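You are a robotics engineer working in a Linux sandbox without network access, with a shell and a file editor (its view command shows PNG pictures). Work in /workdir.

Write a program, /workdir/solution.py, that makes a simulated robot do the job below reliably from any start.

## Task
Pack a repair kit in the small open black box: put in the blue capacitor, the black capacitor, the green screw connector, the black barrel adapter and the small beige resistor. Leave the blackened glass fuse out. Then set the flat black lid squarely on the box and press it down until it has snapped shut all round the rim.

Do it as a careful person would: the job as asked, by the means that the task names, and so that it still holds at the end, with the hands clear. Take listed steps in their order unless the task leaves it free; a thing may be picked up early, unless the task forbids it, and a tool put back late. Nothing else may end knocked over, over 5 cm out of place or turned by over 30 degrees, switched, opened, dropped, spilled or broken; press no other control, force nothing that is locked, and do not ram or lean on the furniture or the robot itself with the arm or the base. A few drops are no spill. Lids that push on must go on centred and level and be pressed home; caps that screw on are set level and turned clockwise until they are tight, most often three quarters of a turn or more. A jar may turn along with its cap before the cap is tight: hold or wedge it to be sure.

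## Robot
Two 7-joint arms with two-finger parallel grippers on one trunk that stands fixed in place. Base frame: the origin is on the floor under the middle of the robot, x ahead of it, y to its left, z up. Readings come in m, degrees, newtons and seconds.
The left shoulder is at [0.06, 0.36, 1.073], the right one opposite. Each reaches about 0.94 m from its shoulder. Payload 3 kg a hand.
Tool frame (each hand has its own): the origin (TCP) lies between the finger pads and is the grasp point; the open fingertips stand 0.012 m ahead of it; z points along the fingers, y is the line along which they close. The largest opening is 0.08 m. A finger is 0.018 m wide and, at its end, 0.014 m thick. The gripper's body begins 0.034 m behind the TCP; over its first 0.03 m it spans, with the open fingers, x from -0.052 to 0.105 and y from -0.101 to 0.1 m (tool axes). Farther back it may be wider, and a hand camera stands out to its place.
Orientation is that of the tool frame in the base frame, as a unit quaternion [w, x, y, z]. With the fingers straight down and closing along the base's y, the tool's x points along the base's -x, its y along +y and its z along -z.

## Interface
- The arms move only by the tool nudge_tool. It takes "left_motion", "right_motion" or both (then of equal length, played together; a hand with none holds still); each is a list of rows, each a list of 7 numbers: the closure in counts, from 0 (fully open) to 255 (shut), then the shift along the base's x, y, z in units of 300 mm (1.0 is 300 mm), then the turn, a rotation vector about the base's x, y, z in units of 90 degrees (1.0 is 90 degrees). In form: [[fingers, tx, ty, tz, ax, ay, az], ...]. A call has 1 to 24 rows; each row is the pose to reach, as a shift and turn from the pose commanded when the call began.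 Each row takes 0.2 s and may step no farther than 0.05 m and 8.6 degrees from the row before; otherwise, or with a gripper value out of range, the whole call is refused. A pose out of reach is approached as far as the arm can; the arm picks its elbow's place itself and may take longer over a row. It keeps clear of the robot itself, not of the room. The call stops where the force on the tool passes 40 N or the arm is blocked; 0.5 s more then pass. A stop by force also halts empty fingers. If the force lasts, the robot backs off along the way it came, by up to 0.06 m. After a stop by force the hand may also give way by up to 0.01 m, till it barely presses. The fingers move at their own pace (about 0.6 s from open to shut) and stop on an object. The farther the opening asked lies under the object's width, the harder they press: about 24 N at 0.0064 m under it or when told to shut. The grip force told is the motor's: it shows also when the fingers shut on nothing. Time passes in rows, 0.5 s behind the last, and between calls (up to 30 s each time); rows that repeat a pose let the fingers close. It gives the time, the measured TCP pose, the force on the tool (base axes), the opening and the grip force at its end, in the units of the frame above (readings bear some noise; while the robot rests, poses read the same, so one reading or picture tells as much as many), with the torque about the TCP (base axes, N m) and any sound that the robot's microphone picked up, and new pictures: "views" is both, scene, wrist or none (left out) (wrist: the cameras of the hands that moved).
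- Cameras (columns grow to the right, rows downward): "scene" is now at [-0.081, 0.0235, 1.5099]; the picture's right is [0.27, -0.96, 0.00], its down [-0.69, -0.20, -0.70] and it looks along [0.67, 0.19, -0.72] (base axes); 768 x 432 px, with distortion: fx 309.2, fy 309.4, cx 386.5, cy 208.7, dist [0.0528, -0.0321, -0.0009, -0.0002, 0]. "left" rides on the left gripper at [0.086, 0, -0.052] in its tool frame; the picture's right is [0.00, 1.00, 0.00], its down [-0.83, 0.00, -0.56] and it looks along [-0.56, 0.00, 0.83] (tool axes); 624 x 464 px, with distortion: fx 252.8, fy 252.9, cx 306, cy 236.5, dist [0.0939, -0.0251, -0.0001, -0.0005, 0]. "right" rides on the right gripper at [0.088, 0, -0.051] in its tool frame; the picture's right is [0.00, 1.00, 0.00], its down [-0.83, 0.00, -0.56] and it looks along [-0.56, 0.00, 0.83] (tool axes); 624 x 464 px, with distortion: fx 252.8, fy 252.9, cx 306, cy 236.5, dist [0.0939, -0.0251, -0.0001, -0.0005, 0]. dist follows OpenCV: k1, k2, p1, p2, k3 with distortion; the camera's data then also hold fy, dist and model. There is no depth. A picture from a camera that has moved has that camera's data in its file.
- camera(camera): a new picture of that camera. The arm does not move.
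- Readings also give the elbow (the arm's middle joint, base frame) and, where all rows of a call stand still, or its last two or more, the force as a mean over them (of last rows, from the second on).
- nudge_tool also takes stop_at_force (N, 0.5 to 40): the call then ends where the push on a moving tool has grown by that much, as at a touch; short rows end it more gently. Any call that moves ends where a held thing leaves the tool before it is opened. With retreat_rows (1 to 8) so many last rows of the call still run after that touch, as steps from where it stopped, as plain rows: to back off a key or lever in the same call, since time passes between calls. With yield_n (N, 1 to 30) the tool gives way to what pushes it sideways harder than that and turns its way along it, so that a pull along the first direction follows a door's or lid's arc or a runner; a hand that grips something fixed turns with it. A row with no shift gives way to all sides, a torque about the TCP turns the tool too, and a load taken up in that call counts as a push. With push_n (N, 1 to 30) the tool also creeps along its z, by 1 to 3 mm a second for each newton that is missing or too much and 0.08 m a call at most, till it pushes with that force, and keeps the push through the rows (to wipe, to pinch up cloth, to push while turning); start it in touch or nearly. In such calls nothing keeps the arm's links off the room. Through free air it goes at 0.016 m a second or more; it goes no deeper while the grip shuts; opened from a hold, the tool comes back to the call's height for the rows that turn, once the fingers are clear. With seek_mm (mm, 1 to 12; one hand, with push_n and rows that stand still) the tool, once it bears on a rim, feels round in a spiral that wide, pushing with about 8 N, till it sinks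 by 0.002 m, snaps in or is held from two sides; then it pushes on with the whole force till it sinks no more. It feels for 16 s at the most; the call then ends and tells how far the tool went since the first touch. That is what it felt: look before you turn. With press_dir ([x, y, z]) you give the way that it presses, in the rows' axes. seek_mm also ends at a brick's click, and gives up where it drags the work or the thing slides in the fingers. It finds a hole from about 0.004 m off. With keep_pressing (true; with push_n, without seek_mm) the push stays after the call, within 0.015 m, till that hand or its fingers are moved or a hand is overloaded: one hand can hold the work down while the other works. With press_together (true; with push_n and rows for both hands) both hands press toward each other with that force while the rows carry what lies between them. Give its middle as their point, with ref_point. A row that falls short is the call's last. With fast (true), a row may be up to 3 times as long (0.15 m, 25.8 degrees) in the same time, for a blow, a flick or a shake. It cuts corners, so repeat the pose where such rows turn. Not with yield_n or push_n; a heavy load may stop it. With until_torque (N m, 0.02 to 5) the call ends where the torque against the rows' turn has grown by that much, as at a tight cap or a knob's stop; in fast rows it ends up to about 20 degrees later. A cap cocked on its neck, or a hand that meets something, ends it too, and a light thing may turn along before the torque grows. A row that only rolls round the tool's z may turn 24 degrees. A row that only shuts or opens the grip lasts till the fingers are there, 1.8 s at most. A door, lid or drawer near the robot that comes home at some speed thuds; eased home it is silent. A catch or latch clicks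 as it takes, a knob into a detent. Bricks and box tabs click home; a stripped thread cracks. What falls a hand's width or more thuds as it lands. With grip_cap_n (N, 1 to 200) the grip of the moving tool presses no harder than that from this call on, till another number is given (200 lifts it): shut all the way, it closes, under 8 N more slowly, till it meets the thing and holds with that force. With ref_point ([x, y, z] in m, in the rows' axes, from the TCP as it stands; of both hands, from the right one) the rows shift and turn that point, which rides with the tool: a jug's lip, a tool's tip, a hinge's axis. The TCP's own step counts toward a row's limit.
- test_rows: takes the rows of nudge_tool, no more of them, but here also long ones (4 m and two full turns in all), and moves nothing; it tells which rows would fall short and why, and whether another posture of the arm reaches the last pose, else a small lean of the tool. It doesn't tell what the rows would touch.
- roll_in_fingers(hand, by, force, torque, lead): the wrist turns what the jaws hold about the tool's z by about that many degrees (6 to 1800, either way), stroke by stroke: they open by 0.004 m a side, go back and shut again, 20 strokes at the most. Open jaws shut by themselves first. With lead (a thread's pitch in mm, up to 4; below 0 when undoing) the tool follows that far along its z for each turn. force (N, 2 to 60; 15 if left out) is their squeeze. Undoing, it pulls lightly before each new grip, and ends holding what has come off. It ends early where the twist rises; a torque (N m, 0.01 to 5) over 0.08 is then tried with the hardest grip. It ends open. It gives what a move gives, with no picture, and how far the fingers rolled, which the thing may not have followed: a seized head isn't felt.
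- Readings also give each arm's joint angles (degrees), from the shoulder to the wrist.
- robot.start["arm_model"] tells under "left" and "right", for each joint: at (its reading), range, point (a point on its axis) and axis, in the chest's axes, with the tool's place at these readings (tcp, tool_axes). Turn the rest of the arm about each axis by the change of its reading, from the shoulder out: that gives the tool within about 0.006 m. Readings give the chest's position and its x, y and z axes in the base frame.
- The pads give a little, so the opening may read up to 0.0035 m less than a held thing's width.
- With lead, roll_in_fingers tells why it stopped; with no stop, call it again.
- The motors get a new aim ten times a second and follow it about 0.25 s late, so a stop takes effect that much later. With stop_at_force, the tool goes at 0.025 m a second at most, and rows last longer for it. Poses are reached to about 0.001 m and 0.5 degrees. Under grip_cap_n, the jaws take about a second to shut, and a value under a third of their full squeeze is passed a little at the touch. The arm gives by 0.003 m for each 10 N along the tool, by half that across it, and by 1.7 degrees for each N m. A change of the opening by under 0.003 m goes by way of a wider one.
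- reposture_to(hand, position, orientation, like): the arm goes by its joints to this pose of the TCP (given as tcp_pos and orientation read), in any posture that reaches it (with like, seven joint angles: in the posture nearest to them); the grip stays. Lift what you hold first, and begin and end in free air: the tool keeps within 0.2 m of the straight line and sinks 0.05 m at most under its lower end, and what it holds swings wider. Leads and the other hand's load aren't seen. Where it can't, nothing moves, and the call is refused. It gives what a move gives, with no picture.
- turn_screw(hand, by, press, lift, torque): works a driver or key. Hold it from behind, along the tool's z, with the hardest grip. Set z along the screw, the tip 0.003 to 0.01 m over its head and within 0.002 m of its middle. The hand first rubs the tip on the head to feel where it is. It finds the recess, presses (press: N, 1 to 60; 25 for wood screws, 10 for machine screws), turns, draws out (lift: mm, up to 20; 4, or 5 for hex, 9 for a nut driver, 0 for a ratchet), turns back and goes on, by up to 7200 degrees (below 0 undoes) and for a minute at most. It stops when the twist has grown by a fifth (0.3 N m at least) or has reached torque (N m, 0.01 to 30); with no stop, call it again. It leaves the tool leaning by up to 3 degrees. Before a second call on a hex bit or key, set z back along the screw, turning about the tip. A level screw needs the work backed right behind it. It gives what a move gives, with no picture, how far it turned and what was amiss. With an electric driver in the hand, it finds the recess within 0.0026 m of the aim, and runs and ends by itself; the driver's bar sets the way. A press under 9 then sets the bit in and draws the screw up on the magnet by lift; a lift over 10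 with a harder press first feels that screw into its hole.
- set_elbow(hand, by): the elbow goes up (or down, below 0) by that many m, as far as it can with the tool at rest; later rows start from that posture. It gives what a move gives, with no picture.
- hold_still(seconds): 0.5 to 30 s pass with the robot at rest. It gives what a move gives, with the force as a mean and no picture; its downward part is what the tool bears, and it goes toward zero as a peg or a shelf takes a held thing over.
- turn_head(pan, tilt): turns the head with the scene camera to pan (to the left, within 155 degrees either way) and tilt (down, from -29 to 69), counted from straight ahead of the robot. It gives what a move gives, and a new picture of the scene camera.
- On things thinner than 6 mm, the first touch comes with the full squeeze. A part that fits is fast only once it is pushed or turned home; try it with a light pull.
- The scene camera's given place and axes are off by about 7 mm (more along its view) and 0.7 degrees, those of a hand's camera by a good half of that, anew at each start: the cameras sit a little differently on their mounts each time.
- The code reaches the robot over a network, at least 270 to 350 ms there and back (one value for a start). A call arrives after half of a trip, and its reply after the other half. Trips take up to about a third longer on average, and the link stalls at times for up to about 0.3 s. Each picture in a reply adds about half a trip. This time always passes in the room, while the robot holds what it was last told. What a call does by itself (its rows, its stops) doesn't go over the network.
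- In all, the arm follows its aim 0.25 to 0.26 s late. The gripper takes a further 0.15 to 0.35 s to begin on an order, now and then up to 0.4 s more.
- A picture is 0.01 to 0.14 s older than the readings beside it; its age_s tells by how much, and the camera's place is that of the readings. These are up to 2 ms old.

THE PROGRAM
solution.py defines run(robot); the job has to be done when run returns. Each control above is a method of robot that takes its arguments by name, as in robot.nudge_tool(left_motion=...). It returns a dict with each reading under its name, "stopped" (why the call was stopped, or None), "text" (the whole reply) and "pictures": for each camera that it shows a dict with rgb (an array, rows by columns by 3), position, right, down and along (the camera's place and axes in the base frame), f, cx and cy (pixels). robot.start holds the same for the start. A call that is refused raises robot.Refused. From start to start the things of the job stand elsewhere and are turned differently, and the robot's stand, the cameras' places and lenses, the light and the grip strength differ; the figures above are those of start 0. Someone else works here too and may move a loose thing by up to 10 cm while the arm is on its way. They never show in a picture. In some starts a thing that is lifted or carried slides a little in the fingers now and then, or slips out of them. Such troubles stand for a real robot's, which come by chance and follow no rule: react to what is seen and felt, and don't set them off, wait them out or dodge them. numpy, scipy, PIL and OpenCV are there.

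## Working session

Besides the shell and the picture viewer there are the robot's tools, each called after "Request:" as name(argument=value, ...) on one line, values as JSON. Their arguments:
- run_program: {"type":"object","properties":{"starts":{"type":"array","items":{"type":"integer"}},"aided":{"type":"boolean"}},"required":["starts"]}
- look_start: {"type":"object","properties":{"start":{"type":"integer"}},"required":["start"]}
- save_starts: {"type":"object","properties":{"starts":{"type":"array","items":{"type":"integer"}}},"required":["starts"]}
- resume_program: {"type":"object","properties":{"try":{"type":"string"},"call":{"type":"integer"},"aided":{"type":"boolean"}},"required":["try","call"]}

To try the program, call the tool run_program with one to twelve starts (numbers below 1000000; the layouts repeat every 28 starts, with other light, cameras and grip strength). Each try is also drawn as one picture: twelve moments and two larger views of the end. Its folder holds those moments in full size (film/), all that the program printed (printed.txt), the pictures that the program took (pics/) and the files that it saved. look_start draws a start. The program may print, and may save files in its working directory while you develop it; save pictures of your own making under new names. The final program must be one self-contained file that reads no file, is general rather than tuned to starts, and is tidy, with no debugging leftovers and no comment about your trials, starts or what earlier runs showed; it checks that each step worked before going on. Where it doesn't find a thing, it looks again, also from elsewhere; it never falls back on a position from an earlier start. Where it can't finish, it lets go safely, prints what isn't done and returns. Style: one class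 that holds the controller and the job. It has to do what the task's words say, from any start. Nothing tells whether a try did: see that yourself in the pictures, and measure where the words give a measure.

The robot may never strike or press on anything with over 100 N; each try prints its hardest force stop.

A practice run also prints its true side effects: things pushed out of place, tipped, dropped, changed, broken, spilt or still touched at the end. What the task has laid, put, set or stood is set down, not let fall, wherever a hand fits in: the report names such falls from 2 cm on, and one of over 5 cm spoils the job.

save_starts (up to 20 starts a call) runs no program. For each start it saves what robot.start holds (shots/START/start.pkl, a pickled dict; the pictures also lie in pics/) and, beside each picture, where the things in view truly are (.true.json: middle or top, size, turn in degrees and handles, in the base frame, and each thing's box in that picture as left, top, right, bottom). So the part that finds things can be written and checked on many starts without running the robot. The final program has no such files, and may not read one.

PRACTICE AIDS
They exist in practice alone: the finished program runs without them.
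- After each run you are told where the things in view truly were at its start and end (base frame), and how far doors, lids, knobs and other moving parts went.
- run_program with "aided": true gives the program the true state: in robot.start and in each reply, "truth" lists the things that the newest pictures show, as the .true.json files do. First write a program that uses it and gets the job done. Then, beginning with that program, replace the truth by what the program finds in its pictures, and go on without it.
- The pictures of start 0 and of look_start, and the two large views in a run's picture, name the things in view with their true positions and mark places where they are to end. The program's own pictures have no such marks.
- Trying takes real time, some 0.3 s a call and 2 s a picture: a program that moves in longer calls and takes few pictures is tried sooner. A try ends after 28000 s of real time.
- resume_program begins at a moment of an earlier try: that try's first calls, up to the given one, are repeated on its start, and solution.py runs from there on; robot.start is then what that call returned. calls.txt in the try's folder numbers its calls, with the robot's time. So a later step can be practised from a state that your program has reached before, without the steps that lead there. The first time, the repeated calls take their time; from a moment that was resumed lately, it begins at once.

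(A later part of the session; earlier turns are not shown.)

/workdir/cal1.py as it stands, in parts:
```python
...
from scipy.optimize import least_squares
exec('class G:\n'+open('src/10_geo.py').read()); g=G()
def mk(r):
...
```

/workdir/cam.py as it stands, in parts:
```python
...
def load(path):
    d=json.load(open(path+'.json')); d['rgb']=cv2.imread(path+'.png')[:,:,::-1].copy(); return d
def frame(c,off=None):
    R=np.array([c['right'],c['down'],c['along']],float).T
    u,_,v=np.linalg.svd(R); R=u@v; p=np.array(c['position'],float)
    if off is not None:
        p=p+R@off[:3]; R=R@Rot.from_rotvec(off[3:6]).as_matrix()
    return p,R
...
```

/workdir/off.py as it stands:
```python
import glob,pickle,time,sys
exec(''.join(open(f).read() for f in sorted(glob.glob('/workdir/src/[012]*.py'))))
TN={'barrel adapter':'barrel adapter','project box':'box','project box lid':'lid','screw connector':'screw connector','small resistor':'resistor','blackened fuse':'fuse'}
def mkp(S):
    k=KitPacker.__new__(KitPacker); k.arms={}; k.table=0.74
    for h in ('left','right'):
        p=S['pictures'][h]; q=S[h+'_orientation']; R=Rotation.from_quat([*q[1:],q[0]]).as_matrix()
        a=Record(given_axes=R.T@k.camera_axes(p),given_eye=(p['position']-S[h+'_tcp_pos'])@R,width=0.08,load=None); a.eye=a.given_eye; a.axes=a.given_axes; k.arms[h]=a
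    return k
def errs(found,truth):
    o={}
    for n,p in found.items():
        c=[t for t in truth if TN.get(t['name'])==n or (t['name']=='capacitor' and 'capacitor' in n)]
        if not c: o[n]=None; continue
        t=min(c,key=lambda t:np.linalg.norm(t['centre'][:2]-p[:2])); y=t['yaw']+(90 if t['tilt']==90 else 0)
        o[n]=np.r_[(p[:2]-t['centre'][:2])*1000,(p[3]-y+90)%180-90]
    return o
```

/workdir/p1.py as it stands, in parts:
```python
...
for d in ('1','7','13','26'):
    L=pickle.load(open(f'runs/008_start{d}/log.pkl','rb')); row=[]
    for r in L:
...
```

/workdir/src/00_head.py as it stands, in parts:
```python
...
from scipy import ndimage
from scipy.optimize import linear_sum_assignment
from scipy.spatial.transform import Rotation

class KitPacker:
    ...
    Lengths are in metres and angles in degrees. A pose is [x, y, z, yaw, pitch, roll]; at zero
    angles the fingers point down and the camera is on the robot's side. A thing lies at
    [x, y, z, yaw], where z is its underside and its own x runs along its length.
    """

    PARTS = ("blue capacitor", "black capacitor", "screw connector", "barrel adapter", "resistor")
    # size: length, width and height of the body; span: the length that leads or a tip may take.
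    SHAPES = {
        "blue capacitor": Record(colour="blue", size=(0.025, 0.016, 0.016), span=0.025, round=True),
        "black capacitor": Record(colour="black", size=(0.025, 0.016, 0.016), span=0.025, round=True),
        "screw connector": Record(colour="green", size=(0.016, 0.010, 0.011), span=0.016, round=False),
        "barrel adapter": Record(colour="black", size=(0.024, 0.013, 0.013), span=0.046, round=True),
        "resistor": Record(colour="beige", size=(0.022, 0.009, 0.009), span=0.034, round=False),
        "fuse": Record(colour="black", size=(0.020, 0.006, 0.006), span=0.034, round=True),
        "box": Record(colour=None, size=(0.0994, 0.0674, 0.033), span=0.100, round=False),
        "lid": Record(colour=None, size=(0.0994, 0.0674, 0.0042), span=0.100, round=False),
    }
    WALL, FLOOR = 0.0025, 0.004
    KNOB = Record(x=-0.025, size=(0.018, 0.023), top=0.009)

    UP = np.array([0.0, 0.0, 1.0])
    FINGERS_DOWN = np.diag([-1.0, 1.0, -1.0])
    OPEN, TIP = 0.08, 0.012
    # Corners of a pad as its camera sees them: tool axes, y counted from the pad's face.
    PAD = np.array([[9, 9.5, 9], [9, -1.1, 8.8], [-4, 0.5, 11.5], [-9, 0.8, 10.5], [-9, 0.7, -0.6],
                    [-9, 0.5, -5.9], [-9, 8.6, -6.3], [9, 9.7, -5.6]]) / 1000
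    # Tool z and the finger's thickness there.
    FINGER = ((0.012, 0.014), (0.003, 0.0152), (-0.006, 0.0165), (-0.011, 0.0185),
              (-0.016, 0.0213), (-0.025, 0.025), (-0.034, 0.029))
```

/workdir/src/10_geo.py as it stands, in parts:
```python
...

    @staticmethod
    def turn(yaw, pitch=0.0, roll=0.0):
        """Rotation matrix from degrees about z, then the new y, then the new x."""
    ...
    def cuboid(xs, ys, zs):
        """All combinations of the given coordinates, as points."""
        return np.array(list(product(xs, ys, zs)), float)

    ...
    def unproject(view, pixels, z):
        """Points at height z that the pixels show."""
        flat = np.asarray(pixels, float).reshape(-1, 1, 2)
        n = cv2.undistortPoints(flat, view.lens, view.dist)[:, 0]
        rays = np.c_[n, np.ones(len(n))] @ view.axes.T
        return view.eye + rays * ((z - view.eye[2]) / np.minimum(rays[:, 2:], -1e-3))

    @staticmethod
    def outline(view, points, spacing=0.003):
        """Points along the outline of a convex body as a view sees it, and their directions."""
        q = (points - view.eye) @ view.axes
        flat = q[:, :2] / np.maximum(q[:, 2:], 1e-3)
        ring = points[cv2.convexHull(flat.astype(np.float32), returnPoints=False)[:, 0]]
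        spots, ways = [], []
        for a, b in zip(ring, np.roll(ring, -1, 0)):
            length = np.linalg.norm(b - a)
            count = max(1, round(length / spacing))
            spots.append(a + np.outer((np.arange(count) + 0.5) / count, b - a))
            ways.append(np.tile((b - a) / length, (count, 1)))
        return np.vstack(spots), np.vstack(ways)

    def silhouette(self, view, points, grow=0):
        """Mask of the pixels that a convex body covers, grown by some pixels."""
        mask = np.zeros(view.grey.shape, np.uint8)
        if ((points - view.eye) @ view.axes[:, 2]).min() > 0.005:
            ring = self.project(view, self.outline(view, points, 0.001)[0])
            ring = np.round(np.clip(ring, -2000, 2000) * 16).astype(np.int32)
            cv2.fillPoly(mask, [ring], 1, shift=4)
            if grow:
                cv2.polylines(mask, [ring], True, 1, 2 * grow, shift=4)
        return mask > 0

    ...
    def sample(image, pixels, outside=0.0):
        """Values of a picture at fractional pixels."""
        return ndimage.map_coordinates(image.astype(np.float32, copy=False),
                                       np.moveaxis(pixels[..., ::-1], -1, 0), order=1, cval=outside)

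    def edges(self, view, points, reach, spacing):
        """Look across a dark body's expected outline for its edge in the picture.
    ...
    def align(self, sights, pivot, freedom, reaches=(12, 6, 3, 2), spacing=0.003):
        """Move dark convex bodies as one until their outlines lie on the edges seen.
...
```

```bash
cd /workdir && python3 - <<'EOF'
s=open('src/00_head.py').read()
s=s.replace("from scipy.optimize import linear_sum_assignment\n","")
s=s.replace('size=(0.024, 0.013, 0.013), span=0.046','size=(0.026, 0.013, 0.013), span=0.046')
s=s.replace('size=(0.020, 0.006, 0.006), span=0.034','size=(0.024, 0.006, 0.006), span=0.034')
open('src/00_head.py','w').write(s)
s=open('src/10_geo.py').read()
s=s.replace("self.outline(view, points, 0.001)[0])","self.outline(view, points, 0.004)[0])")
s=s.replace("spots.append(a + np.outer((np.arange(count) + 0.5) / count, b - a))","spots.append(a + np.outer((np.arange(count) + 0.5) / count, b - a))")
open('src/10_geo.py','w').write(s)
EOF
cat > src/20_see.py <<'EOF'
    # ------------------------------------------------------------------ seeing

    def make_view(self, arm, picture):
        """A hand camera's picture with its corrected place and its colours sorted."""
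        tool = self.camera_axes(picture) @ arm.given_axes.T
        tcp = picture["position"] - tool @ arm.given_eye
        colours = cv2.GaussianBlur(picture["rgb"].astype(np.float32), (0, 0), 0.7)
        view = Record(tool=tool, tcp=tcp, eye=tcp + tool @ arm.eye, axes=tool @ arm.axes,
                      dist=np.array(picture["dist"]), grey=colours.mean(2),
                      lens=np.array([[picture["f"], 0, picture["cx"]],
                                     [0, picture["fy"], picture["cy"]], [0, 0, 1]]))
        view.hidden = np.ones(view.grey.shape, bool)
        view.hidden[2:int(picture["cy"] + 0.77 * picture["fy"]), 2:-2] = False
        for finger in self.fingers(arm.width - 0.002):
            view.hidden |= self.silhouette(view, finger * [1.2, 1, 1] @ tool.T + tcp, 4)
        self.sort_colours(view, colours)
        return view

    @staticmethod
    def camera_axes(picture):
        """A picture's right, down and viewing direction as a rotation matrix."""
        axes = np.array([picture["right"], picture["down"], picture["along"]]).T
        return Rotation.from_matrix(axes).as_matrix()

    @staticmethod
    def sort_colours(view, colours):
        """Mark the wood, and the colours of the things as they differ from the wood."""
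        slopes = np.diff(np.log(cv2.GaussianBlur(colours, (0, 0), 0.7) + 8), axis=2)
        warm = (slopes.max(2) < -0.04) & ~view.hidden
        if warm.mean() < 0.02:
            raise RuntimeError("the table is not in view")
        view.bright = np.percentile(view.grey[warm], 70)
        warm &= view.grey > 0.55 * view.bright
        usual = np.median(slopes[warm], axis=0)
        tint = slopes[..., 0] - slopes[..., 1] * usual[0] / usual[1]
        view.wood = warm & (np.abs(slopes.sum(2) / usual.sum() - 1) < 0.5) & (np.abs(tint) < 0.05)
        weight = view.wood + np.float32(1e-3)
        light = (cv2.blur(weight * np.where(view.wood, view.grey, view.bright), (61, 61))
                 / cv2.blur(weight, (61, 61)))
        red, green, blue = np.moveaxis(colours, 2, 0) / light
        view.masks = {"blue": (blue - red > 0.05) & (blue > 1.25 * green),
                      "green": (green - red > 0.02) & (tint > 0.15)}
        plain = ~ndimage.binary_dilation(view.masks["blue"] | view.masks["green"], iterations=3)
        view.masks["beige"] = (tint > 0.055) & (green > 0.35) & plain
        view.masks["black"] = (view.grey < 0.45 * light) & plain
        view.contrast = {"blue": blue - red, "green": green - red, "beige": tint, "black": blue - red}

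    def calibrate(self, arm, views):
        """Correct a camera's mount from where it sees the open pads; tell whether that worked."""
        view = Record(**vars(views[-1]))
        view.grey = np.max([v.grey for v in views], axis=0)
        view.hidden = np.zeros_like(view.hidden)
        pad = self.PAD + [0, arm.width / 2, 0]
        pads = [(view, pad * [1, side, 1] @ view.tool.T + view.tcp) for side in (1, -1)]
        turn, shift, hits = self.align(pads, view.eye, [0.005] * 3 + [0.004] * 3,
                                       (24, 16, 10, 6, 3, 2, 2), 0.0005)
        if hits.mean() < 0.75:
            return False
        arm.eye = (view.eye - shift @ turn - view.tcp) @ view.tool
        arm.axes = view.tool.T @ turn.T @ view.axes
        return True

    def estimate_table(self, views):
        """The height at which two views of the table agree best."""
        middle = np.mean([v.eye + 0.45 * v.axes[:, 2] for v in views], axis=0)
        span = np.arange(-0.2, 0.2, 0.004)
        grid = self.cuboid(middle[0] + span, middle[1] + span, [0])
        logs = [np.log(v.grey + 20) for v in views]
        details = [np.where(v.hidden, 0, cv2.GaussianBlur(log, (0, 0), 2.5) - cv2.blur(log, (31, 31)))
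                   for v, log in zip(views, logs)]
        heights = min(v.tcp[2] for v in views) - np.arange(0.08, 0.45, 0.003)

        def agreement(z):
            a, b = (self.sample(d, self.project(v, grid + z * self.UP)) for v, d in zip(views, details))
            return a @ b / (np.linalg.norm(a) * np.linalg.norm(b) + 1e-6)

        return max(heights, key=agreement)

    def fit_slab(self, view, name, place, reaches=(16, 8, 4, 2), loose=0.01):
        """Fit the box or the lid to the edges near a place: the place, and the share that fits."""
        corners = self.placed(self.body(name), place)
        top = place[:3] + self.SHAPES[name].size[2] * self.UP
        turn, shift, hits = self.align([(view, corners)], top,
                                       [loose, loose, 0.0003, 0, 0, 10 * loose], reaches)
        fitted = place + [*shift[:2], 0, np.degrees(np.arctan2(turn[1, 0], turn[0, 0]))]
        return fitted, hits.sum() / max(len(hits), 0.6 * len(self.outline(view, corners)[0]))

    def find_slab(self, view, name):
        """The best match for the box or the lid on the table: its place, and the share that fits."""
        length, width, height = self.SHAPES[name].size
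        cell, radius = 0.004, 1.3 * (view.eye[2] - self.table)
        span = np.arange(-radius, radius, cell)
        grid = self.cuboid(view.eye[0] + span, view.eye[1] + span, [self.table + 0.8 * height])
        signs = np.where(view.hidden, 0, view.masks["black"] * 2.0 - 1)
        plan = self.sample(signs, self.project(view, grid)).reshape(len(span), -1)
        patch = self.cuboid(*[np.arange(-18, 19) * cell] * 2, [0])
        yaws, scores = np.arange(0, 180, 6), []
        for yaw in yaws:
            beyond = (np.abs(patch @ self.turn(yaw))[:, :2] - [length / 2, width / 2]).max(1)
            kernel = np.select([beyond < 0, beyond < 0.009], [1.0, -1.0]).reshape(37, 37)
            scores.append(cv2.filter2D(plan, -1, kernel / np.abs(kernel).sum(),
                                       borderType=cv2.BORDER_CONSTANT).ravel())
        best, turned = np.max(scores, 0), yaws[np.argmax(scores, 0)]
        fits = [(None, 0.0)]
        for _ in range(3):
            k = best.argmax()
            if best[k] > 0.4:
                fits.append(self.fit_slab(view, name, np.r_[grid[k, :2], self.table, turned[k]]))
            best[np.linalg.norm(grid - grid[k], axis=1) < 0.06] = 0
        return max(fits, key=lambda fit: fit[1])

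    def fit_part(self, view, name, pixel, unknown):
        """Match a small thing's silhouette near a pixel.

        Gives its place, the area that it explains, and how cleanly it stands out (up to 1).
        """
        shape, cell, half = self.SHAPES[name], 0.0005, 64
        level = self.table + shape.size[2] / 2
        spot = self.unproject(view, pixel, level)[0]
        span = np.arange(-half, half + 1) * cell
        grid = self.cuboid(spot[0] + span, spot[1] + span, [level])
        pixels = self.project(view, grid).reshape(len(span), -1, 2)
        plan, known = self.sample(view.contrast[shape.colour], pixels), 1 - self.sample(unknown, pixels, 1.0)
        inner = np.percentile(plan[half - 6:half + 7, half - 6:half + 7], 70)
        outer = np.percentile(plan[known >= known.max()], 35)
        signs = known * np.clip(2.5 * (plan - outer) / max(inner - outer, 0.05) - 1.4, -1, 1)
        matches = []
        for yaw in range(0, 180, 4):
            rays = self.placed(self.body(name), np.r_[spot[:2], self.table, yaw]) - view.eye
            flat = (view.eye + rays * (level - view.eye[2]) / rays[:, 2:] - spot)[:, 1::-1] / cell + half
            mask = cv2.fillConvexPoly(np.zeros(signs.shape, np.uint8),
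                                      cv2.convexHull(np.int32(flat * 16)), 1, shift=4)
            sums = cv2.matchTemplate(np.pad(signs, 12), mask.astype(np.float32), cv2.TM_CCORR)
            matches.append((sums.max(), np.unravel_index(sums.argmax(), sums.shape), yaw, mask))
        area, offset, yaw, mask = max(matches, key=lambda match: match[0])
        offset = np.array(offset) - 12
        mask = np.roll(mask, offset, (0, 1)) > 0
        ring = ndimage.binary_dilation(mask, iterations=12) & ~ndimage.binary_dilation(mask, iterations=4)
        place = np.r_[spot[:2] + offset * cell, self.table, yaw]
        return place, area, min(signs[mask].mean(), -signs[ring].mean() + 0.2)

    def find_parts(self, view, covered):
        """Places of the small things that lie in plain view."""
        found, unknown = {}, view.hidden | covered
        for colour, mask in view.masks.items():
            names = [name for name, shape in self.SHAPES.items() if shape.colour == colour]
            mask = ndimage.binary_opening(ndimage.binary_closing(mask) & ~unknown)
            _, _, stats, middles = cv2.connectedComponentsWithStats(mask.astype(np.uint8))
            spots = self.unproject(view, middles, self.table)
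            depths = (spots - view.eye) @ view.axes[:, 2]
            areas = stats[:, cv2.CC_STAT_AREA] * (depths / view.lens[0, 0]) ** 2
            likely = (areas > 4e-5) & (areas < 1.2e-3) & (depths < 0.5) & (spots[:, 0] > self.NEAREST)
            best = dict.fromkeys(names, 0.45)
            for pixel in middles[likely][:8]:
                fits = {name: self.fit_part(view, name, pixel, unknown) for name in names}
                name = max(names, key=lambda name: fits[name][1])
                if fits[name][2] > best[name]:
                    found[name], _, best[name] = fits[name]
            for name in set(names) & set(found):
                unknown = unknown | self.silhouette(view, self.placed(self.body(name), found[name]), 2)
        return found

    def scan(self, view):
        """Places of all the things that a view shows on the table."""
        fits = {name: self.find_slab(view, name) for name in ("box", "lid")}
        found, covered = {}, np.zeros_like(view.hidden)
        for name in sorted(fits, key=lambda name: -fits[name][1]):
            place, share = fits[name]
            if share > 0.65 and all(np.linalg.norm((place - p)[:2]) > 0.06 for p in found.values()):
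                found[name] = place
                covered |= self.silhouette(view, self.placed(self.body(name), place), 2)
        return dict(found, **self.find_parts(view, covered))

EOF
python3 - <<'EOF'
s=open('/workdir/src/10_geo.py').read()
add='''    def body(self, name):
        """Points that span a thing's body, in its own frame."""
        shape = self.SHAPES[name]
        length, width, height = shape.size
        if not shape.round:
            return self.cuboid((-length / 2, length / 2), (-width / 2, width / 2), (0, height))
        return np.array([[x, np.cos(a) * width / 2, (1 + np.sin(a)) * height / 2]
                         for x in (-length / 2, length / 2) for a in np.radians(range(0, 360, 30))])

    def placed(self, points, place):
        """Points of a thing's own frame in the base frame."""
        return points @ self.turn(place[3]).T + place[:3]

    def fingers(self, opening):
        """Points all through each of the two fingers, in the tool frame."""
        one = np.vstack([self.cuboid(np.linspace(-0.009, 0.009, 4),
                                     opening / 2 + np.linspace(0, thickness, 4), [z])
                         for z, thickness in self.FINGER])
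        return np.array([one, one * [1, -1, 1]])

    @staticmethod
    def project('''
s=s.replace("    @staticmethod\n    def project(",add)
s=s.replace("self.outline(view, points, 0.004)[0])","self.outline(view, points, 0.004, 0.0)[0])")
s=s.replace("def outline(view, points, spacing=0.003):","def outline(view, points, spacing=0.003, phase=0.5):").replace("(np.arange(count) + 0.5) / count","(np.arange(count) + phase) / count")
open('/workdir/src/10_geo.py','w').write(s)
s=open('/workdir/src/00_head.py').read()
s=s.replace("    UP = np.array","    NEAREST = 0.47\n    UP = np.array")
open('/workdir/src/00_head.py','w').write(s)
EOF
cat > p2.py <<'EOF'
from off import *
import collections
E=collections.defaultdict(list)
for d in sorted(glob.glob('runs/008_*')):
    S=pickle.load(open('shots/'+d.split('start')[1]+'/start.pkl','rb')); k=mkp(S); L=pickle.load(open(d+'/log.pkl','rb'))
    for h,a in k.arms.items():
        R=[r for r in L if r['hand']==h and r['tag'] in('high','survey')]; a.width=R[0]['width']
        ok=k.calibrate(a,[k.make_view(a,r['pic']) for r in R])
    for r in L:
        if r['tag']=='high' or (len(sys.argv)>1 and r['tag']!=sys.argv[1]): continue
        a=k.arms[r['hand']]; a.width=r['width']
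        t=time.process_time(); v=k.make_view(a,r['pic']); f=k.scan(v); e=errs(f,r['truth'])
        if r['tag']=='survey': print(d[-7:],r['hand'][0],round(time.process_time()-t,2),' '.join(n[:5]+(':??' if x is None else ':%.0f,%.0f,%.0f'%tuple(x)) for n,x in sorted(e.items())))
        for n,x in e.items():
            if x is not None: E[n,r['tag']=='survey'].append(x)
            if r['tag']!='survey' and (x is None or np.hypot(*x[:2])>7 or abs(x[2])>15): print('   odd',d[-7:],r['tag'],n,x,np.round(f[n],3))
        want={'lid':'lid','adapter':'barrel adapter','screw connector':'screw connector','small resistor':'resistor','project box':'box'}.get(r['tag'])
        if want and want not in f: print('   MISSED',d[-7:],r['tag'])
for n in sorted(E):
    x=np.array(E[n]); print(n,len(x),np.round(np.median(x,0),1),np.round(np.percentile(np.abs(x),90,axis=0),1))
EOF
timeout 550 python3 p2.py
```

```text
_start1 r 6.39 barre:1,3,2 black:1,-11,14 box:2,0,-0 fuse:1,-0,-2 lid:1,-1,0
_start1 l 4.47 barre:2,3,-2 black:2,-1,-2 blue :1,-0,2 box:2,-1,-0 fuse:2,-3,-2 lid:1,-2,-1 screw:1,-0,-2
   MISSED _start1 screw connector
   odd _start1 cap0 barrel adapter [131.65901064 223.59485252   2.        ] [ 0.792  0.136  0.74  92.   ]
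   odd _start1 cap1 barrel adapter [131.22881646 224.79111692  -2.        ] [ 0.791  0.137  0.74  88.   ]
   MISSED _start1 project box
start11 r 7.16 barre:1,4,2 black:1,-10,2 box:1,0,1 fuse:-171,265,-54 lid:1,-0,-0
start11 l 5.26 barre:0,3,2 black:0,-2,-2 blue :0,-1,2 box:0,-2,0 fuse:0,-4,-2 lid:0,-2,0
   odd start11 screw connector fuse None [ 0.503  0.276  0.74  88.   ]
   odd start11 screw connector black capacitor [ 3.95759563 -3.08718824 18.        ] [  0.794   0.135   0.74  108.   ]
   odd start11 small resistor screw connector [ -2.04241283  -1.35593003 -26.        ] [ 0.528  0.223  0.74  84.   ]
   odd start11 small resistor barrel adapter [130.07480795 222.17083315  -2.        ] [ 0.79   0.134  0.74  88.   ]
   odd start11 cap0 barrel adapter [-152.38805568  137.4328531     2.        ] [5.08e-01 4.90e-02 7.40e-01 9.20e+01]
   odd start11 cap1 screw connector [ -1.45383387  -0.95536734 -26.        ] [ 0.529  0.223  0.74  84.   ]
   MISSED start11 project box
start13 r 5.81 barre:-1,4,2 box:-1,-1,1 fuse:-1,-1,2 lid:-1,-1,0 resis:-2,1,-1
   odd start13 adapter fuse [-184.30496127  212.11855321    6.        ] [6.96e-01 8.20e-02 7.40e-01 9.60e+01]
start13 l 6.21 barre:132,224,2 blue :2,-1,2 box:2,-2,0 fuse:3,-4,-2 resis:1,0,-1
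   odd start13 screw connector fuse [ 1.61925947 -7.16966153 -2.        ] [ 0.882 -0.137  0.74  88.   ]
   odd start13 screw connector barrel adapter [126.16660258 -53.87754878 -90.        ] [ 0.786 -0.192  0.74   0.   ]
   MISSED start13 screw connector
   odd start13 cap0 barrel adapter [133.36139258 223.96636969  -2.        ] [7.93e-01 8.60e-02 7.40e-01 8.80e+01]
   odd start13 cap1 barrel adapter [130.38913251 225.64310238   2.        ] [7.9e-01 8.8e-02 7.4e-01 9.2e+01]
   odd start13 project box barrel adapter [130.73665177 228.08988341  -2.        ] [ 0.791  0.09   0.74  88.   ]
   MISSED start13 project box
start16 r 6.13 barre:0,4,2 black:0,-10,14 box:-0,-1,-0 fuse:-0,-1,-2 lid:-0,-1,-0
   odd start16 adapter fuse [-184.70756746  214.06539012   -2.        ] [ 0.695  0.134  0.74  88.   ]
   odd start16 adapter black capacitor [  1.37000993   6.77230342 -42.        ] [ 0.791  0.145  0.74  48.   ]
start16 l 4.68 barre:1,3,-2 black:1,-1,-2 blue :1,-1,2 box:1,-3,0 fuse:1,-3,-2 lid:1,-3,-0 resis:0,0,1
   odd start16 screw connector barrel adapter [-163.21103787  224.91988996  -86.        ] [0.497 0.137 0.74  4.   ]
   MISSED start16 screw connector
   MISSED start16 project box
start24 r 9.21 barre:2,7,2 black:3,-6,2 fuse:3,4,-2 lid:1,3,-0 resis:6,9,-10
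start24 l 6.53 barre:-2,7,2 black:-2,0,-2 blue :-1,2,2 fuse:-3,1,-2 lid:-3,3,0 resis:-1,1,6
   odd start24 screw connector barrel adapter [ 34.31902039 225.41276424   6.        ] [ 0.744  0.187  0.74  96.   ]
   odd start24 screw connector fuse None [ 7.08e-01 -3.60e-02  7.40e-01  7.60e+01]
   MISSED start24 screw connector
   odd start24 cap0 resistor None [ 0.551  0.098  0.74  88.   ]
   odd start24 cap0 barrel adapter [129.14774019 223.81226438   2.        ] [ 0.839  0.186  0.74  92.   ]
   odd start24 project box black capacitor [   3.32921105 -289.32003492   -2.        ] [ 0.753 -0.102  0.74  88.   ]
   MISSED start24 project box
start26 r 6.3 barre:3,4,2 fuse:3,-0,2 lid:2,-0,-0
start26 l 5.35 barre:1,6,-2 black:2,1,-2 blue :2,2,-2 box:2,2,-0 fuse:2,-2,-2 lid:1,-1,-1 resis:2,1,-6
   odd start26 screw connector barrel adapter [ 0.92011907  7.04382146 -2.        ] [ 0.711 -0.131  0.74  88.   ]
   MISSED start26 screw connector
   odd start26 small resistor barrel adapter [-166.1402135    86.44423204   86.        ] [ 5.44e-01 -5.20e-02  7.40e-01  1.76e+02]
   odd start26 cap0 barrel adapter [131.18639976 225.34491114   2.        ] [8.41e-01 8.70e-02 7.40e-01 9.20e+01]
   odd start26 project box black capacitor [-192.03291665  283.99459113  -14.        ] [ 0.558  0.371  0.74  76.   ]
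_start3 r 6.25 barre:3,5,2 black:4,-8,14 fuse:4,1,-2 lid:3,1,-0
   odd _start3 adapter fuse [-183.97504578  211.69185818   -2.        ] [6.96e-01 8.20e-02 7.40e-01 8.80e+01]
_start3 l 5.4 barre:3,8,-2 black:2,2,-2 blue :2,3,2 fuse:2,1,-2 lid:2,2,-1 resis:3,2,0 screw:2,3,4
   MISSED _start3 screw connector
   odd _start3 project box barrel adapter [-0.38376891  8.86936056 -2.        ] [ 0.66  -0.129  0.74  88.   ]
_start5 r 5.05 barre:-0,6,2 fuse:-0,2,-2 lid:-1,2,-0
_start5 l 4.36 barre:1,4,-2 black:1,-2,-2 blue :0,-0,-2 box:0,-1,-0 fuse:1,-3,2 lid:1,-2,-0 resis:2,-1,1
   MISSED _start5 screw connector
   odd _start5 project box barrel adapter [-164.53673036  203.31841672   86.        ] [4.95e-01 1.65e-01 7.40e-01 1.76e+02]
_start7 r 6.83 barre:-1,6,2 box:-1,2,0 fuse:-1,2,2 lid:-1,2,-0
   odd _start7 lid barrel adapter [-0.76718124  8.01358466  2.        ] [ 6.59e-01 -3.00e-02  7.40e-01  9.20e+01]
_start7 l 5.26 barre:1,3,2 black:0,-1,-2 blue :0,-0,-2 box:1,-2,0 fuse:1,-2,-2 lid:1,-1,-0 resis:2,0,2
   MISSED _start7 screw connector
   odd _start7 cap0 screw connector [  0.74605965  -5.49359418 -74.        ] [ 7.07e-01 -3.50e-02  7.40e-01  1.08e+02]
   odd _start7 project box barrel adapter [128.51283973 234.3824931   22.        ] [  0.789   0.196   0.74  112.   ]
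   MISSED _start7 project box
_start8 r 4.94 barre:0,3,2 box:-1,0,-1 fuse:0,-1,-2 lid:0,-1,0
   odd _start8 lid barrel adapter [-0.94702635  7.46550374  2.        ] [ 6.59e-01 -8.10e-02  7.40e-01  9.20e+01]
   odd _start8 adapter lid [-167.32383546  125.28355699   20.60573864] [ 0.583 -0.045  0.74  20.606]
_start8 l 6.12 barre:133,225,-2 blue :2,-0,2 fuse:4,-3,-2 lid:3,-3,-0 resis:3,0,3
   odd _start8 screw connector black capacitor [  16.46127861 -279.16551313  -66.        ] [ 0.716 -0.142  0.74  24.   ]
   odd _start8 screw connector fuse [-380.3868212    99.12682395  -90.        ] [0.5   0.019 0.74  0.   ]
   MISSED _start8 screw connector
   MISSED _start8 small resistor
   odd _start8 cap0 barrel adapter [132.7340473  225.14485724   2.        ] [ 0.793  0.137  0.74  92.   ]
   odd _start8 cap1 fuse [-373.83927396  131.61632604   50.        ] [5.06e-01 5.20e-02 7.40e-01 1.40e+02]
   MISSED _start8 project box
('barrel adapter', False) 52 [-0.2  5.6  2. ] [132.6 225.1   6. ]
('barrel adapter', True) 20 [1.2 4.  2. ] [16.2 29.9  2. ]
('black capacitor', False) 25 [ 1.2 -0.2 -2. ] [  4.6 170.2  16.4]
('black capacitor', True) 13 [ 1.1 -1.9 -2. ] [ 2.7 10.3 14. ]
('blue capacitor', False) 27 [ 0.4  0.8 -2. ] [1.6 2.2 2. ]
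('blue capacitor', True) 10 [ 1.1 -0.3  2. ] [2.1 2.  2. ]
('box', False) 8 [ 0.1  0.5 -0.2] [0.8 1.5 0.4]
('box', True) 13 [ 0.8 -0.9  0.2] [2.1 2.2 0.6]
('fuse', False) 19 [-0.5 -0.6 -2. ] [222.5 211.8  14.8]
('fuse', True) 20 [ 1.3 -0.7 -2. ] [3.7 3.9 2. ]
('lid', False) 44 [-0.5 -0.4 -0.1] [1.6 1.7 0.3]
('lid', True) 19 [ 0.7 -0.6 -0.1] [2.8 2.9 0.6]
('resistor', False) 23 [ 0.6 -0.7  0. ] [2.1 1.9 7.6]
('resistor', True) 10 [1.7 0.3 0.5] [3.5 3.  6.4]
('screw connector', False) 7 [-0.5 -0.4 -2. ] [ 1.7  3.9 45.2]
('screw connector', True) 2 [1.4 1.4 1. ] [2.  2.6 3.8]
```

```bash
cd /workdir && cat > p5.py <<'EOF'
from off import *
ims=[]
for d in sorted(glob.glob('runs/008_*'))[:7]:
    S=pickle.load(open('shots/'+d.split('start')[1]+'/start.pkl','rb')); k=mkp(S); L=pickle.load(open(d+'/log.pkl','rb'))
    for h,a in k.arms.items():
        R=[r for r in L if r['hand']==h and r['tag'] in('high','survey')]; a.width=R[0]['width']
        ok=k.calibrate(a,[k.make_view(a,r['pic']) for r in R])
    row=[]
    for tag,hand,name in (('survey','left','capacitor'),('cap0',None,'capacitor'),('survey','right','barrel adapter'),('screw connector',None,'screw connector')):
        r=[r for r in L if r['tag']==tag and hand in(None,r['hand'])]
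        if not r: row.append(np.zeros((160,320,3),np.uint8)); continue
        r=r[0]; a=k.arms[r['hand']]; a.width=r['width']; v=k.make_view(a,r['pic'])
        t=max([t for t in r['truth'] if t['name']==name],key=lambda t:t['centre'][0])
        s=np.arange(-80,80)*0.00033
        g=k.cuboid(t['centre'][0]-s,t['centre'][1]-s,[t['centre'][2]])
        px=k.project(v,g).reshape(160,160,2).astype(np.float32)
        im=cv2.remap(r['pic']['rgb'][...,::-1],px[...,0],px[...,1],cv2.INTER_CUBIC)
        c=k.sample(v.contrast['green' if 'screw' in name else 'black'],px); c=np.uint8(np.clip(200+c*300,0,255))
        c=cv2.applyColorMap(c,cv2.COLORMAP_TURBO); im[k.sample(v.hidden,px)>0]//=2
        n={'capacitor':'black capacitor'}.get(name,name)
        b=k.placed(k.body(n),np.r_[t['centre'][:2],0.74,t['yaw']+(90 if t['tilt']==90 else 0)])-v.eye; b=v.eye+b*(t['centre'][2]-v.eye[2])/b[:,2:]
        cv2.polylines(c,[cv2.convexHull(np.int32((80-(b[:,1::-1]-np.array(t['centre'][1::-1]))/0.00033)))],True,(255,255,255))
        row.append(np.hstack([im,c]))
    ims.append(np.hstack(row))
cv2.imwrite('tmp/a.png',np.vstack(ims))
EOF
timeout 200 python3 p5.py
```

```text
(no output)
```

View /workdir/tmp/a.png

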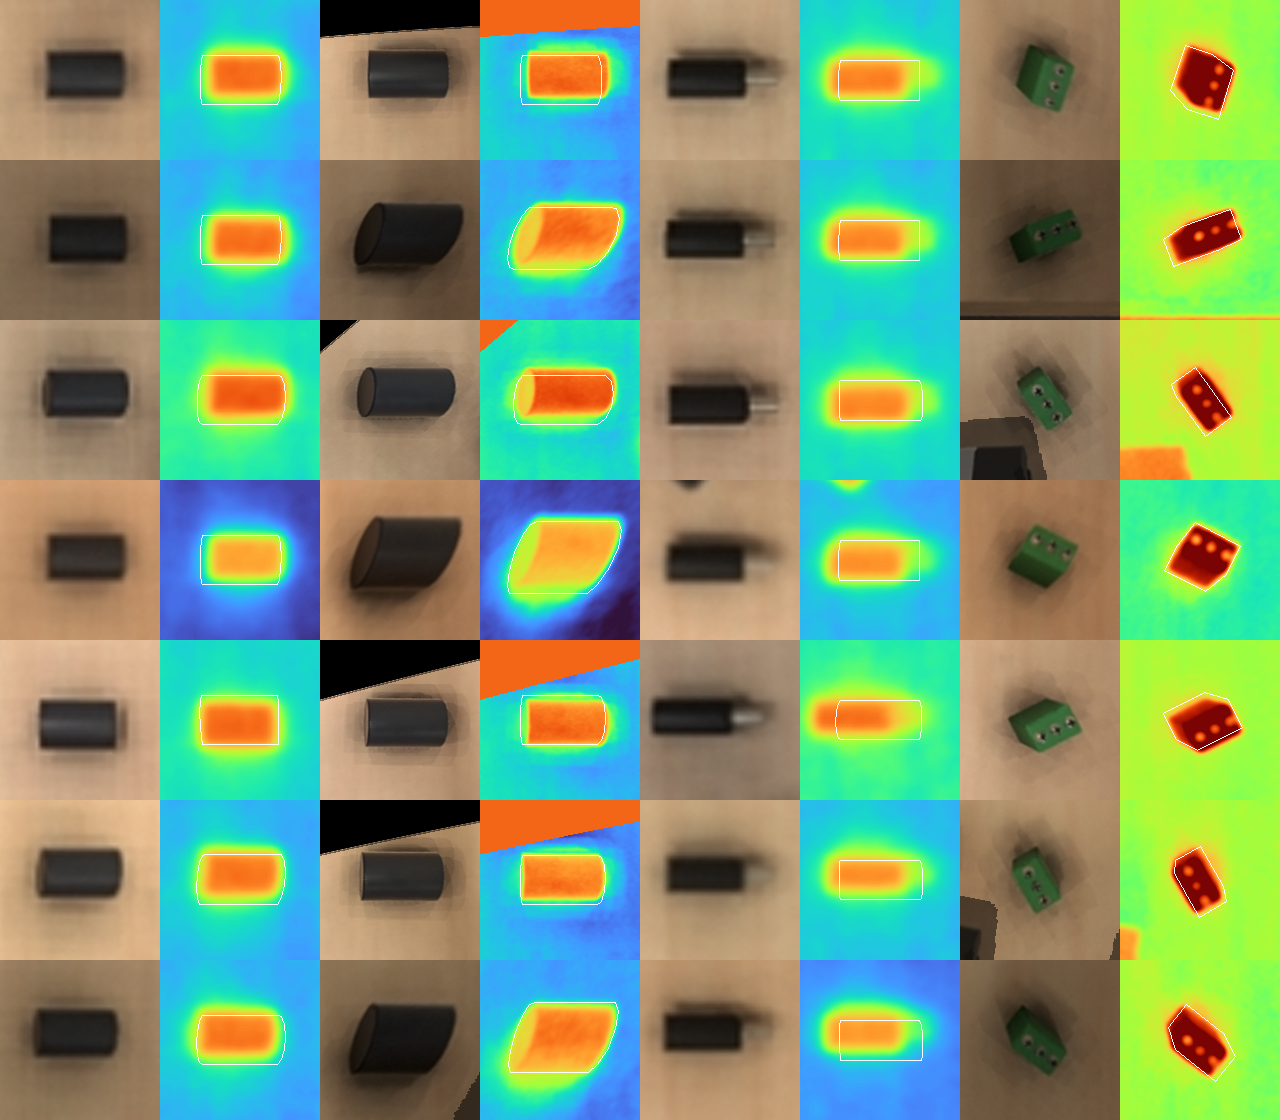

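```bash
cd /workdir && python3 - <<'EOF'
s=open('src/20_see.py').read()
a=s.index("    def fit_part("); b=s.index("    def scan(")
new='''    def fit_part(self, view, name, pixel, unknown):
        """Match a small thing's outline to the edges round a pixel: its place, and how well it fits."""
        shape, cell, half = self.SHAPES[name], 0.00033, 110
        level = self.table + shape.size[2] / 2
        spot = self.unproject(view, pixel, level)[0]
        span = np.arange(-half, half + 1) * cell
        pixels = self.project(view, self.cuboid(spot[0] + span, spot[1] + span, [level]))
        plan = self.sample(view.contrast[shape.colour], pixels)
        plan[self.sample(unknown, pixels, 1.0) > 0] = np.nan
        yaws, ways = np.arange(0, 180, 3), self.turn(np.arange(0, 360, 7.5))[:, :2, 0]
        rays = self.body(name) @ self.turn(yaws).transpose(0, 2, 1) + [*spot[:2], self.table] - view.eye
        shown = (view.eye + rays * (level - view.eye[2]) / rays[..., 2:] - spot)[..., :2]
        radii = ((shown @ ways.T).max(1)[..., None] / np.maximum(ways @ ways.T, 1e-3)).min(1)
        blur = 1.3 * np.linalg.norm(spot - view.eye) / view.lens[0, 0]
        offsets = self.cuboid(*[range(-12, 13, 2)] * 2, [0])[:, :2]

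        def values(radii):
            cells = np.clip(np.round(radii[..., None] * ways / cell), 12 - half, half - 12) + half
            return plan[np.int32(cells @ [len(span), 1] + (offsets @ [len(span), 1])[:, None, None])]

        full = np.nanpercentile(plan, 98) - np.nanmedian(plan)
        steps = (values(radii - blur) - values(radii + blur)) / max(full, 0.05)
        scores = np.nan_to_num(np.sqrt(steps.clip(0, 1)), nan=0.4).mean(2)
        offset, yaw = np.unravel_index(scores.argmax(), scores.shape)
        return np.r_[spot[:2] + offsets[offset] * cell, self.table, yaws[yaw]], scores.max()

    def find_parts(self, view, covered):
        """Places of the small things that lie in plain view."""
        found, rim = {}, ndimage.binary_dilation(view.hidden)
        for colour, mask in view.masks.items():
            names = [name for name, shape in self.SHAPES.items() if shape.colour == colour]
            mask = ndimage.binary_opening(ndimage.binary_closing(mask) & ~covered)
            _, labels, stats, middles = cv2.connectedComponentsWithStats(mask.astype(np.uint8))
            spots = self.unproject(view, middles, self.table)
            depths = (spots - view.eye) @ view.axes[:, 2]
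            areas = stats[:, cv2.CC_STAT_AREA] * (depths / view.lens[0, 0]) ** 2
            aside = np.linalg.norm((spots - view.eye)[:, :2], axis=1) / (view.eye[2] - self.table)
            likely = (areas > 4e-5) & (areas < 1.2e-3) & (aside < 1.2) & (spots[:, 0] > self.NEAREST)
            likely[labels[rim]] = False
            best = dict.fromkeys(names, 0.5)
            for pixel in middles[likely][:8]:
                fits = {name: self.fit_part(view, name, pixel, view.hidden | covered) for name in names}
                name = max(names, key=lambda name: fits[name][1])
                self.dbg.append((colour,fits))
                if fits[name][1] > best[name]:
                    found[name], best[name] = fits[name]
            for name in set(names) & set(found):
                covered = covered | self.silhouette(view, self.placed(self.body(name), found[name]), 2)
        return found

'''
s=s[:a]+new+s[b:]
s=s.replace('''view.contrast = {"blue": blue - red, "green": green - red, "beige": tint, "black": blue - red}''','''view.contrast = {"blue": -red, "green": green - red * np.exp(usual[0]), "beige": tint,
                         "black": -view.grey / light}''')
open('src/20_see.py','w').write(s)
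s=open('src/10_geo.py').read()
s=s.replace('return np.array(list(product(xs, ys, zs)), float)','return np.stack(np.meshgrid(xs, ys, zs, indexing="ij"), -1).reshape(-1, 3).astype(float)')
open('src/10_geo.py','w').write(s)
s=open('src/00_head.py').read()
s=s.replace('size=(0.025, 0.016, 0.016), span=0.025','size=(0.025, 0.0155, 0.0155), span=0.025').replace('size=(0.026, 0.013, 0.013)','size=(0.026, 0.0127, 0.0127)')
open('src/00_head.py','w').write(s)
EOF
cat > p2.py <<'EOF'
from off import *
import collections
E=collections.defaultdict(list); M=collections.defaultdict(list); T=[]
for d in sorted(glob.glob('runs/008_*')):
    S=pickle.load(open('shots/'+d.split('start')[1]+'/start.pkl','rb')); k=mkp(S); L=pickle.load(open(d+'/log.pkl','rb'))
    for h,a in k.arms.items():
        R=[r for r in L if r['hand']==h and r['tag'] in('high','survey')]; a.width=R[0]['width']
        ok=k.calibrate(a,[k.make_view(a,r['pic']) for r in R])
    for r in L:
        if r['tag']=='high' or (len(sys.argv)>1 and r['tag']!=sys.argv[1]): continue
        a=k.arms[r['hand']]; a.width=r['width']; k.dbg=[]
        t=time.process_time(); v=k.make_view(a,r['pic']); f=k.scan(v); e=errs(f,r['truth']); T.append(time.process_time()-t)
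        for col,fits in k.dbg:
            p=list(fits.values())[0][0]; c=sorted(r['truth'],key=lambda t:np.linalg.norm(t['centre'][:2]-p[:2]))[0]
            nm=c['name'] if np.linalg.norm(c['centre'][:2]-p[:2])<0.015 else 'none'
            if nm=='capacitor': nm+=str(int(c['centre'][0]>0.77))
            M[col,nm,r['tag']=='survey'].append([x[1] for x in fits.values()])
        for n,x in e.items():
            if x is not None: E[n,r['tag']=='survey'].append(x)
            if (x is None or np.hypot(*x[:2])>10 or abs(x[2])>15): print('   odd',d[-7:],r['tag'],n,x if x is None else x.round(),np.round(f[n],3))
        want={'lid':'lid','adapter':'barrel adapter','screw connector':'screw connector','small resistor':'resistor','project box':'box'}.get(r['tag'])
        if want and want not in f: print('   MISSED',d[-7:],r['tag'])
for n in sorted(E):
    x=np.array(E[n]); print(n,len(x),np.round(np.median(x,0),1),np.round(np.percentile(np.abs(x),90,axis=0),1))
for n in sorted(M):
    x=np.array(M[n]); print(n,len(x),np.round(np.percentile(x.max(1),[0,20,50,100]),2),np.round(np.percentile(x[:,0]-x[:,1],[0,20,50,80,100]),2) if x.shape[1]>1 else '')
print(np.mean(T))
EOF
timeout 550 python3 p2.py
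```

```text
   odd _start1 survey barrel adapter [211. 128. -87.] [0.871 0.04  0.74  3.   ]
   MISSED _start1 project box
   MISSED start11 project box
   odd start13 project box fuse [-172.  214.   -3.] [7.08e-01 8.40e-02 7.40e-01 8.70e+01]
   MISSED start13 project box
   odd start16 survey screw connector [-2.  3. 27.] [ 0.591  0.245  0.74  90.   ]
   odd start16 cap1 fuse [-158.  321.   81.] [  0.722   0.241   0.74  171.   ]
   MISSED start16 project box
   odd start24 survey resistor [-229. -581.   38.] [  0.721  -0.332   0.74  168.   ]
   odd start24 survey screw connector [-4.  3. 18.] [  0.59   0.27   0.74 135.  ]
   MISSED start24 project box
   odd _start3 survey screw connector [ 3.  5. 23.] [ 0.692  0.218  0.74  75.   ]
   MISSED _start7 small resistor
   MISSED _start7 project box
   odd _start8 adapter lid [-167.  125.   21.] [ 0.583 -0.045  0.74  20.606]
   MISSED _start8 project box
('barrel adapter', False) 24 [-0.4  5.6  0. ] [1.6 6.3 0. ]
('barrel adapter', True) 17 [0.9 4.5 0. ] [2.6 8.9 3. ]
('black capacitor', False) 21 [ 0.9 -0.6  0. ] [2.3 2.2 0. ]
('black capacitor', True) 20 [ 1.1 -0.3  0. ] [3.2 3.9 0. ]
('blue capacitor', False) 22 [0.1 0.6 0. ] [1.6 1.9 0. ]
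('blue capacitor', True) 20 [0.7 1.1 0. ] [2.7 6.  3. ]
('box', False) 8 [ 0.1  0.5 -0.2] [0.8 1.5 0.4]
('box', True) 13 [ 0.8 -0.9  0.2] [2.1 2.2 0.6]
('fuse', False) 4 [-79.2 106.8   0. ] [168.  288.6  57.6]
('fuse', True) 20 [ 1.5 -2.8  0. ] [3.3 7.7 0. ]
('lid', False) 44 [-0.5 -0.4 -0.1] [1.6 1.7 0.3]
('lid', True) 19 [ 0.7 -0.6 -0.1] [2.8 2.9 0.6]
('resistor', False) 14 [ 0.2 -0.2  1. ] [1.4 2.2 3. ]
('resistor', True) 17 [1.1 0.5 1. ] [3.7 4.3 9. ]
('screw connector', False) 15 [ 0.6 -0.2  0. ] [ 1.2  1.5 11.6]
('screw connector', True) 15 [ 0.   0.4 -2. ] [ 3.5  3.3 21. ]
('beige', 'none', True) 7 [0.38 0.41 0.44 0.63] 
('beige', 'small resistor', False) 14 [0.63 0.66 0.7  0.78] 
('beige', 'small resistor', True) 16 [0.72 0.77 0.81 0.88] 
('black', 'barrel adapter', False) 24 [0.52 0.59 0.63 0.74] [-0.15 -0.13 -0.11 -0.09 -0.04]
('black', 'barrel adapter', True) 20 [0.65 0.71 0.73 0.79] [-0.1  -0.07 -0.03 -0.01  0.03]
('black', 'blackened fuse', False) 2 [0.59 0.59 0.59 0.6 ] [-0.04 -0.03 -0.03 -0.02 -0.02]
('black', 'blackened fuse', True) 20 [0.73 0.76 0.8  0.87] [-0.11 -0.09 -0.08 -0.06 -0.05]
('black', 'capacitor0', False) 11 [0.42 0.44 0.46 0.53] [-0.03 -0.02 -0.01 -0.   -0.  ]
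('black', 'capacitor1', False) 21 [0.5  0.53 0.59 0.72] [0.07 0.09 0.13 0.18 0.22]
('black', 'capacitor1', True) 24 [0.54 0.7  0.74 0.77] [0.03 0.05 0.06 0.08 0.1 ]
('black', 'none', False) 1 [0.42 0.42 0.42 0.42] [-0.03 -0.03 -0.03 -0.03 -0.03]
('black', 'none', True) 3 [0.43 0.46 0.5  0.68] [-0.01 -0.01 -0.   -0.   -0.  ]
('black', 'small resistor', False) 1 [0.53 0.53 0.53 0.53] [-0.06 -0.06 -0.06 -0.06 -0.06]
('blue', 'capacitor0', False) 22 [0.51 0.55 0.58 0.67] 
('blue', 'capacitor0', True) 20 [0.64 0.67 0.69 0.73] 
('green', 'screw connector', False) 15 [0.58 0.6  0.65 0.74] 
('green', 'screw connector', True) 15 [0.75 0.76 0.8  0.89] 
0.7168319133000002
```

```bash
cd /workdir && cat > p5.py <<'EOF'
from off import *
ims=[]
for d,tag,i in [(1,'project box',0),(11,'project box',0),(13,'project box',0),(16,'project box',0),(24,'project box',0),(8,'adapter',0),(1,'survey',0),(7,'small resistor',0),(24,'survey',0)]:
    S=pickle.load(open(f'shots/{d}/start.pkl','rb')); k=mkp(S); L=pickle.load(open(f'runs/008_start{d}/log.pkl','rb')); k.dbg=[]
    for h,a in k.arms.items():
        R=[r for r in L if r['hand']==h and r['tag'] in('high','survey')]; a.width=R[0]['width']
        ok=k.calibrate(a,[k.make_view(a,r['pic']) for r in R])
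    r=[r for r in L if r['tag']==tag][i]; a=k.arms[r['hand']]; a.width=r['width']; v=k.make_view(a,r['pic'])
    im=r['pic']['rgb'][...,::-1].copy(); im=(255*(im/255.)**0.7).astype(np.uint8); im[v.hidden]=im[v.hidden]*0.7+[60,0,0]
    t=[t for t in r['truth'] if t['name']=='project box']
    if t:
        p,sh=k.fit_slab(v,'box',np.r_[t[0]['centre'][:2],0.74,t[0]['yaw']]); print(d,tag,round(sh,2),errs({'box':p},r['truth']),k.find_slab(v,'box'))
        sp,out,f,tr=k.edges(v,k.placed(k.body('box'),p),2,0.003)
        for q,x in zip(f,tr): cv2.circle(im,tuple(np.int32(q.round())),1,(0,255,0) if x else (0,0,255),-1)
    for n,p in k.scan(v).items():
        if n!='box': cv2.polylines(im,[np.round(k.project(v,k.outline(v,k.placed(k.body(n),p))[0])).astype(np.int32)],True,(0,255,255),1)
    ims.append(im)
cv2.imwrite('tmp/a.png',np.vstack([np.hstack(ims[i:i+3]) for i in (0,3,6)]))
EOF
timeout 200 python3 p5.py
```

```text
1 project box 0.48 {'box': array([ 0.95244351, -0.5235304 , -0.32499216])} (array([8.67973757e-01, 9.44697414e-02, 7.40000000e-01, 9.76412281e+01]), np.float64(0.4895833333333333))
11 project box 0.56 {'box': array([-0.71106617, -1.52296574,  0.36380868])} (array([8.00324761e-01, 1.64842632e-02, 7.40000000e-01, 1.39315415e+02]), np.float64(0.5555555555555556))
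13 project box 0.56 {'box': array([ 0.33007917, -0.84550239,  0.32495419])} (array([7.49336579e-01, 4.16207571e-03, 7.40000000e-01, 2.33124228e+01]), np.float64(0.5638297872340425))
16 project box 0.44 {'box': array([ 0.94607223, -0.57587598, -0.30678196])} (array([ 0.74595014, -0.06457927,  0.74      , 49.69024746]), np.float64(0.4380952380952381))
24 project box 0.63 {'box': array([-2.08719896, -1.88254173, -0.14565987])} (array([ 0.61991434, -0.10487656,  0.74      , 34.8518203 ]), np.float64(0.6320754716981132))
8 adapter 0.64 {'box': array([ 0.56495827, -0.00177441, -0.43290169])} (None, 0.0)
1 survey 0.85 {'box': array([ 1.59722171,  0.41010801, -0.13101899])} (array([8.68590825e-01, 9.53930846e-02, 7.40000000e-01, 9.78642649e+01]), np.float64(0.8484848484848485))
7 small resistor 0.0 {'box': array([0., 0., 0.])} (None, 0.0)
24 survey 0.48 {'box': array([1.21507926, 3.0216496 , 0.14262111])} (array([ 0.80103099, -0.11819876,  0.74      , -0.25285868]), np.float64(0.49242424242424243))
```

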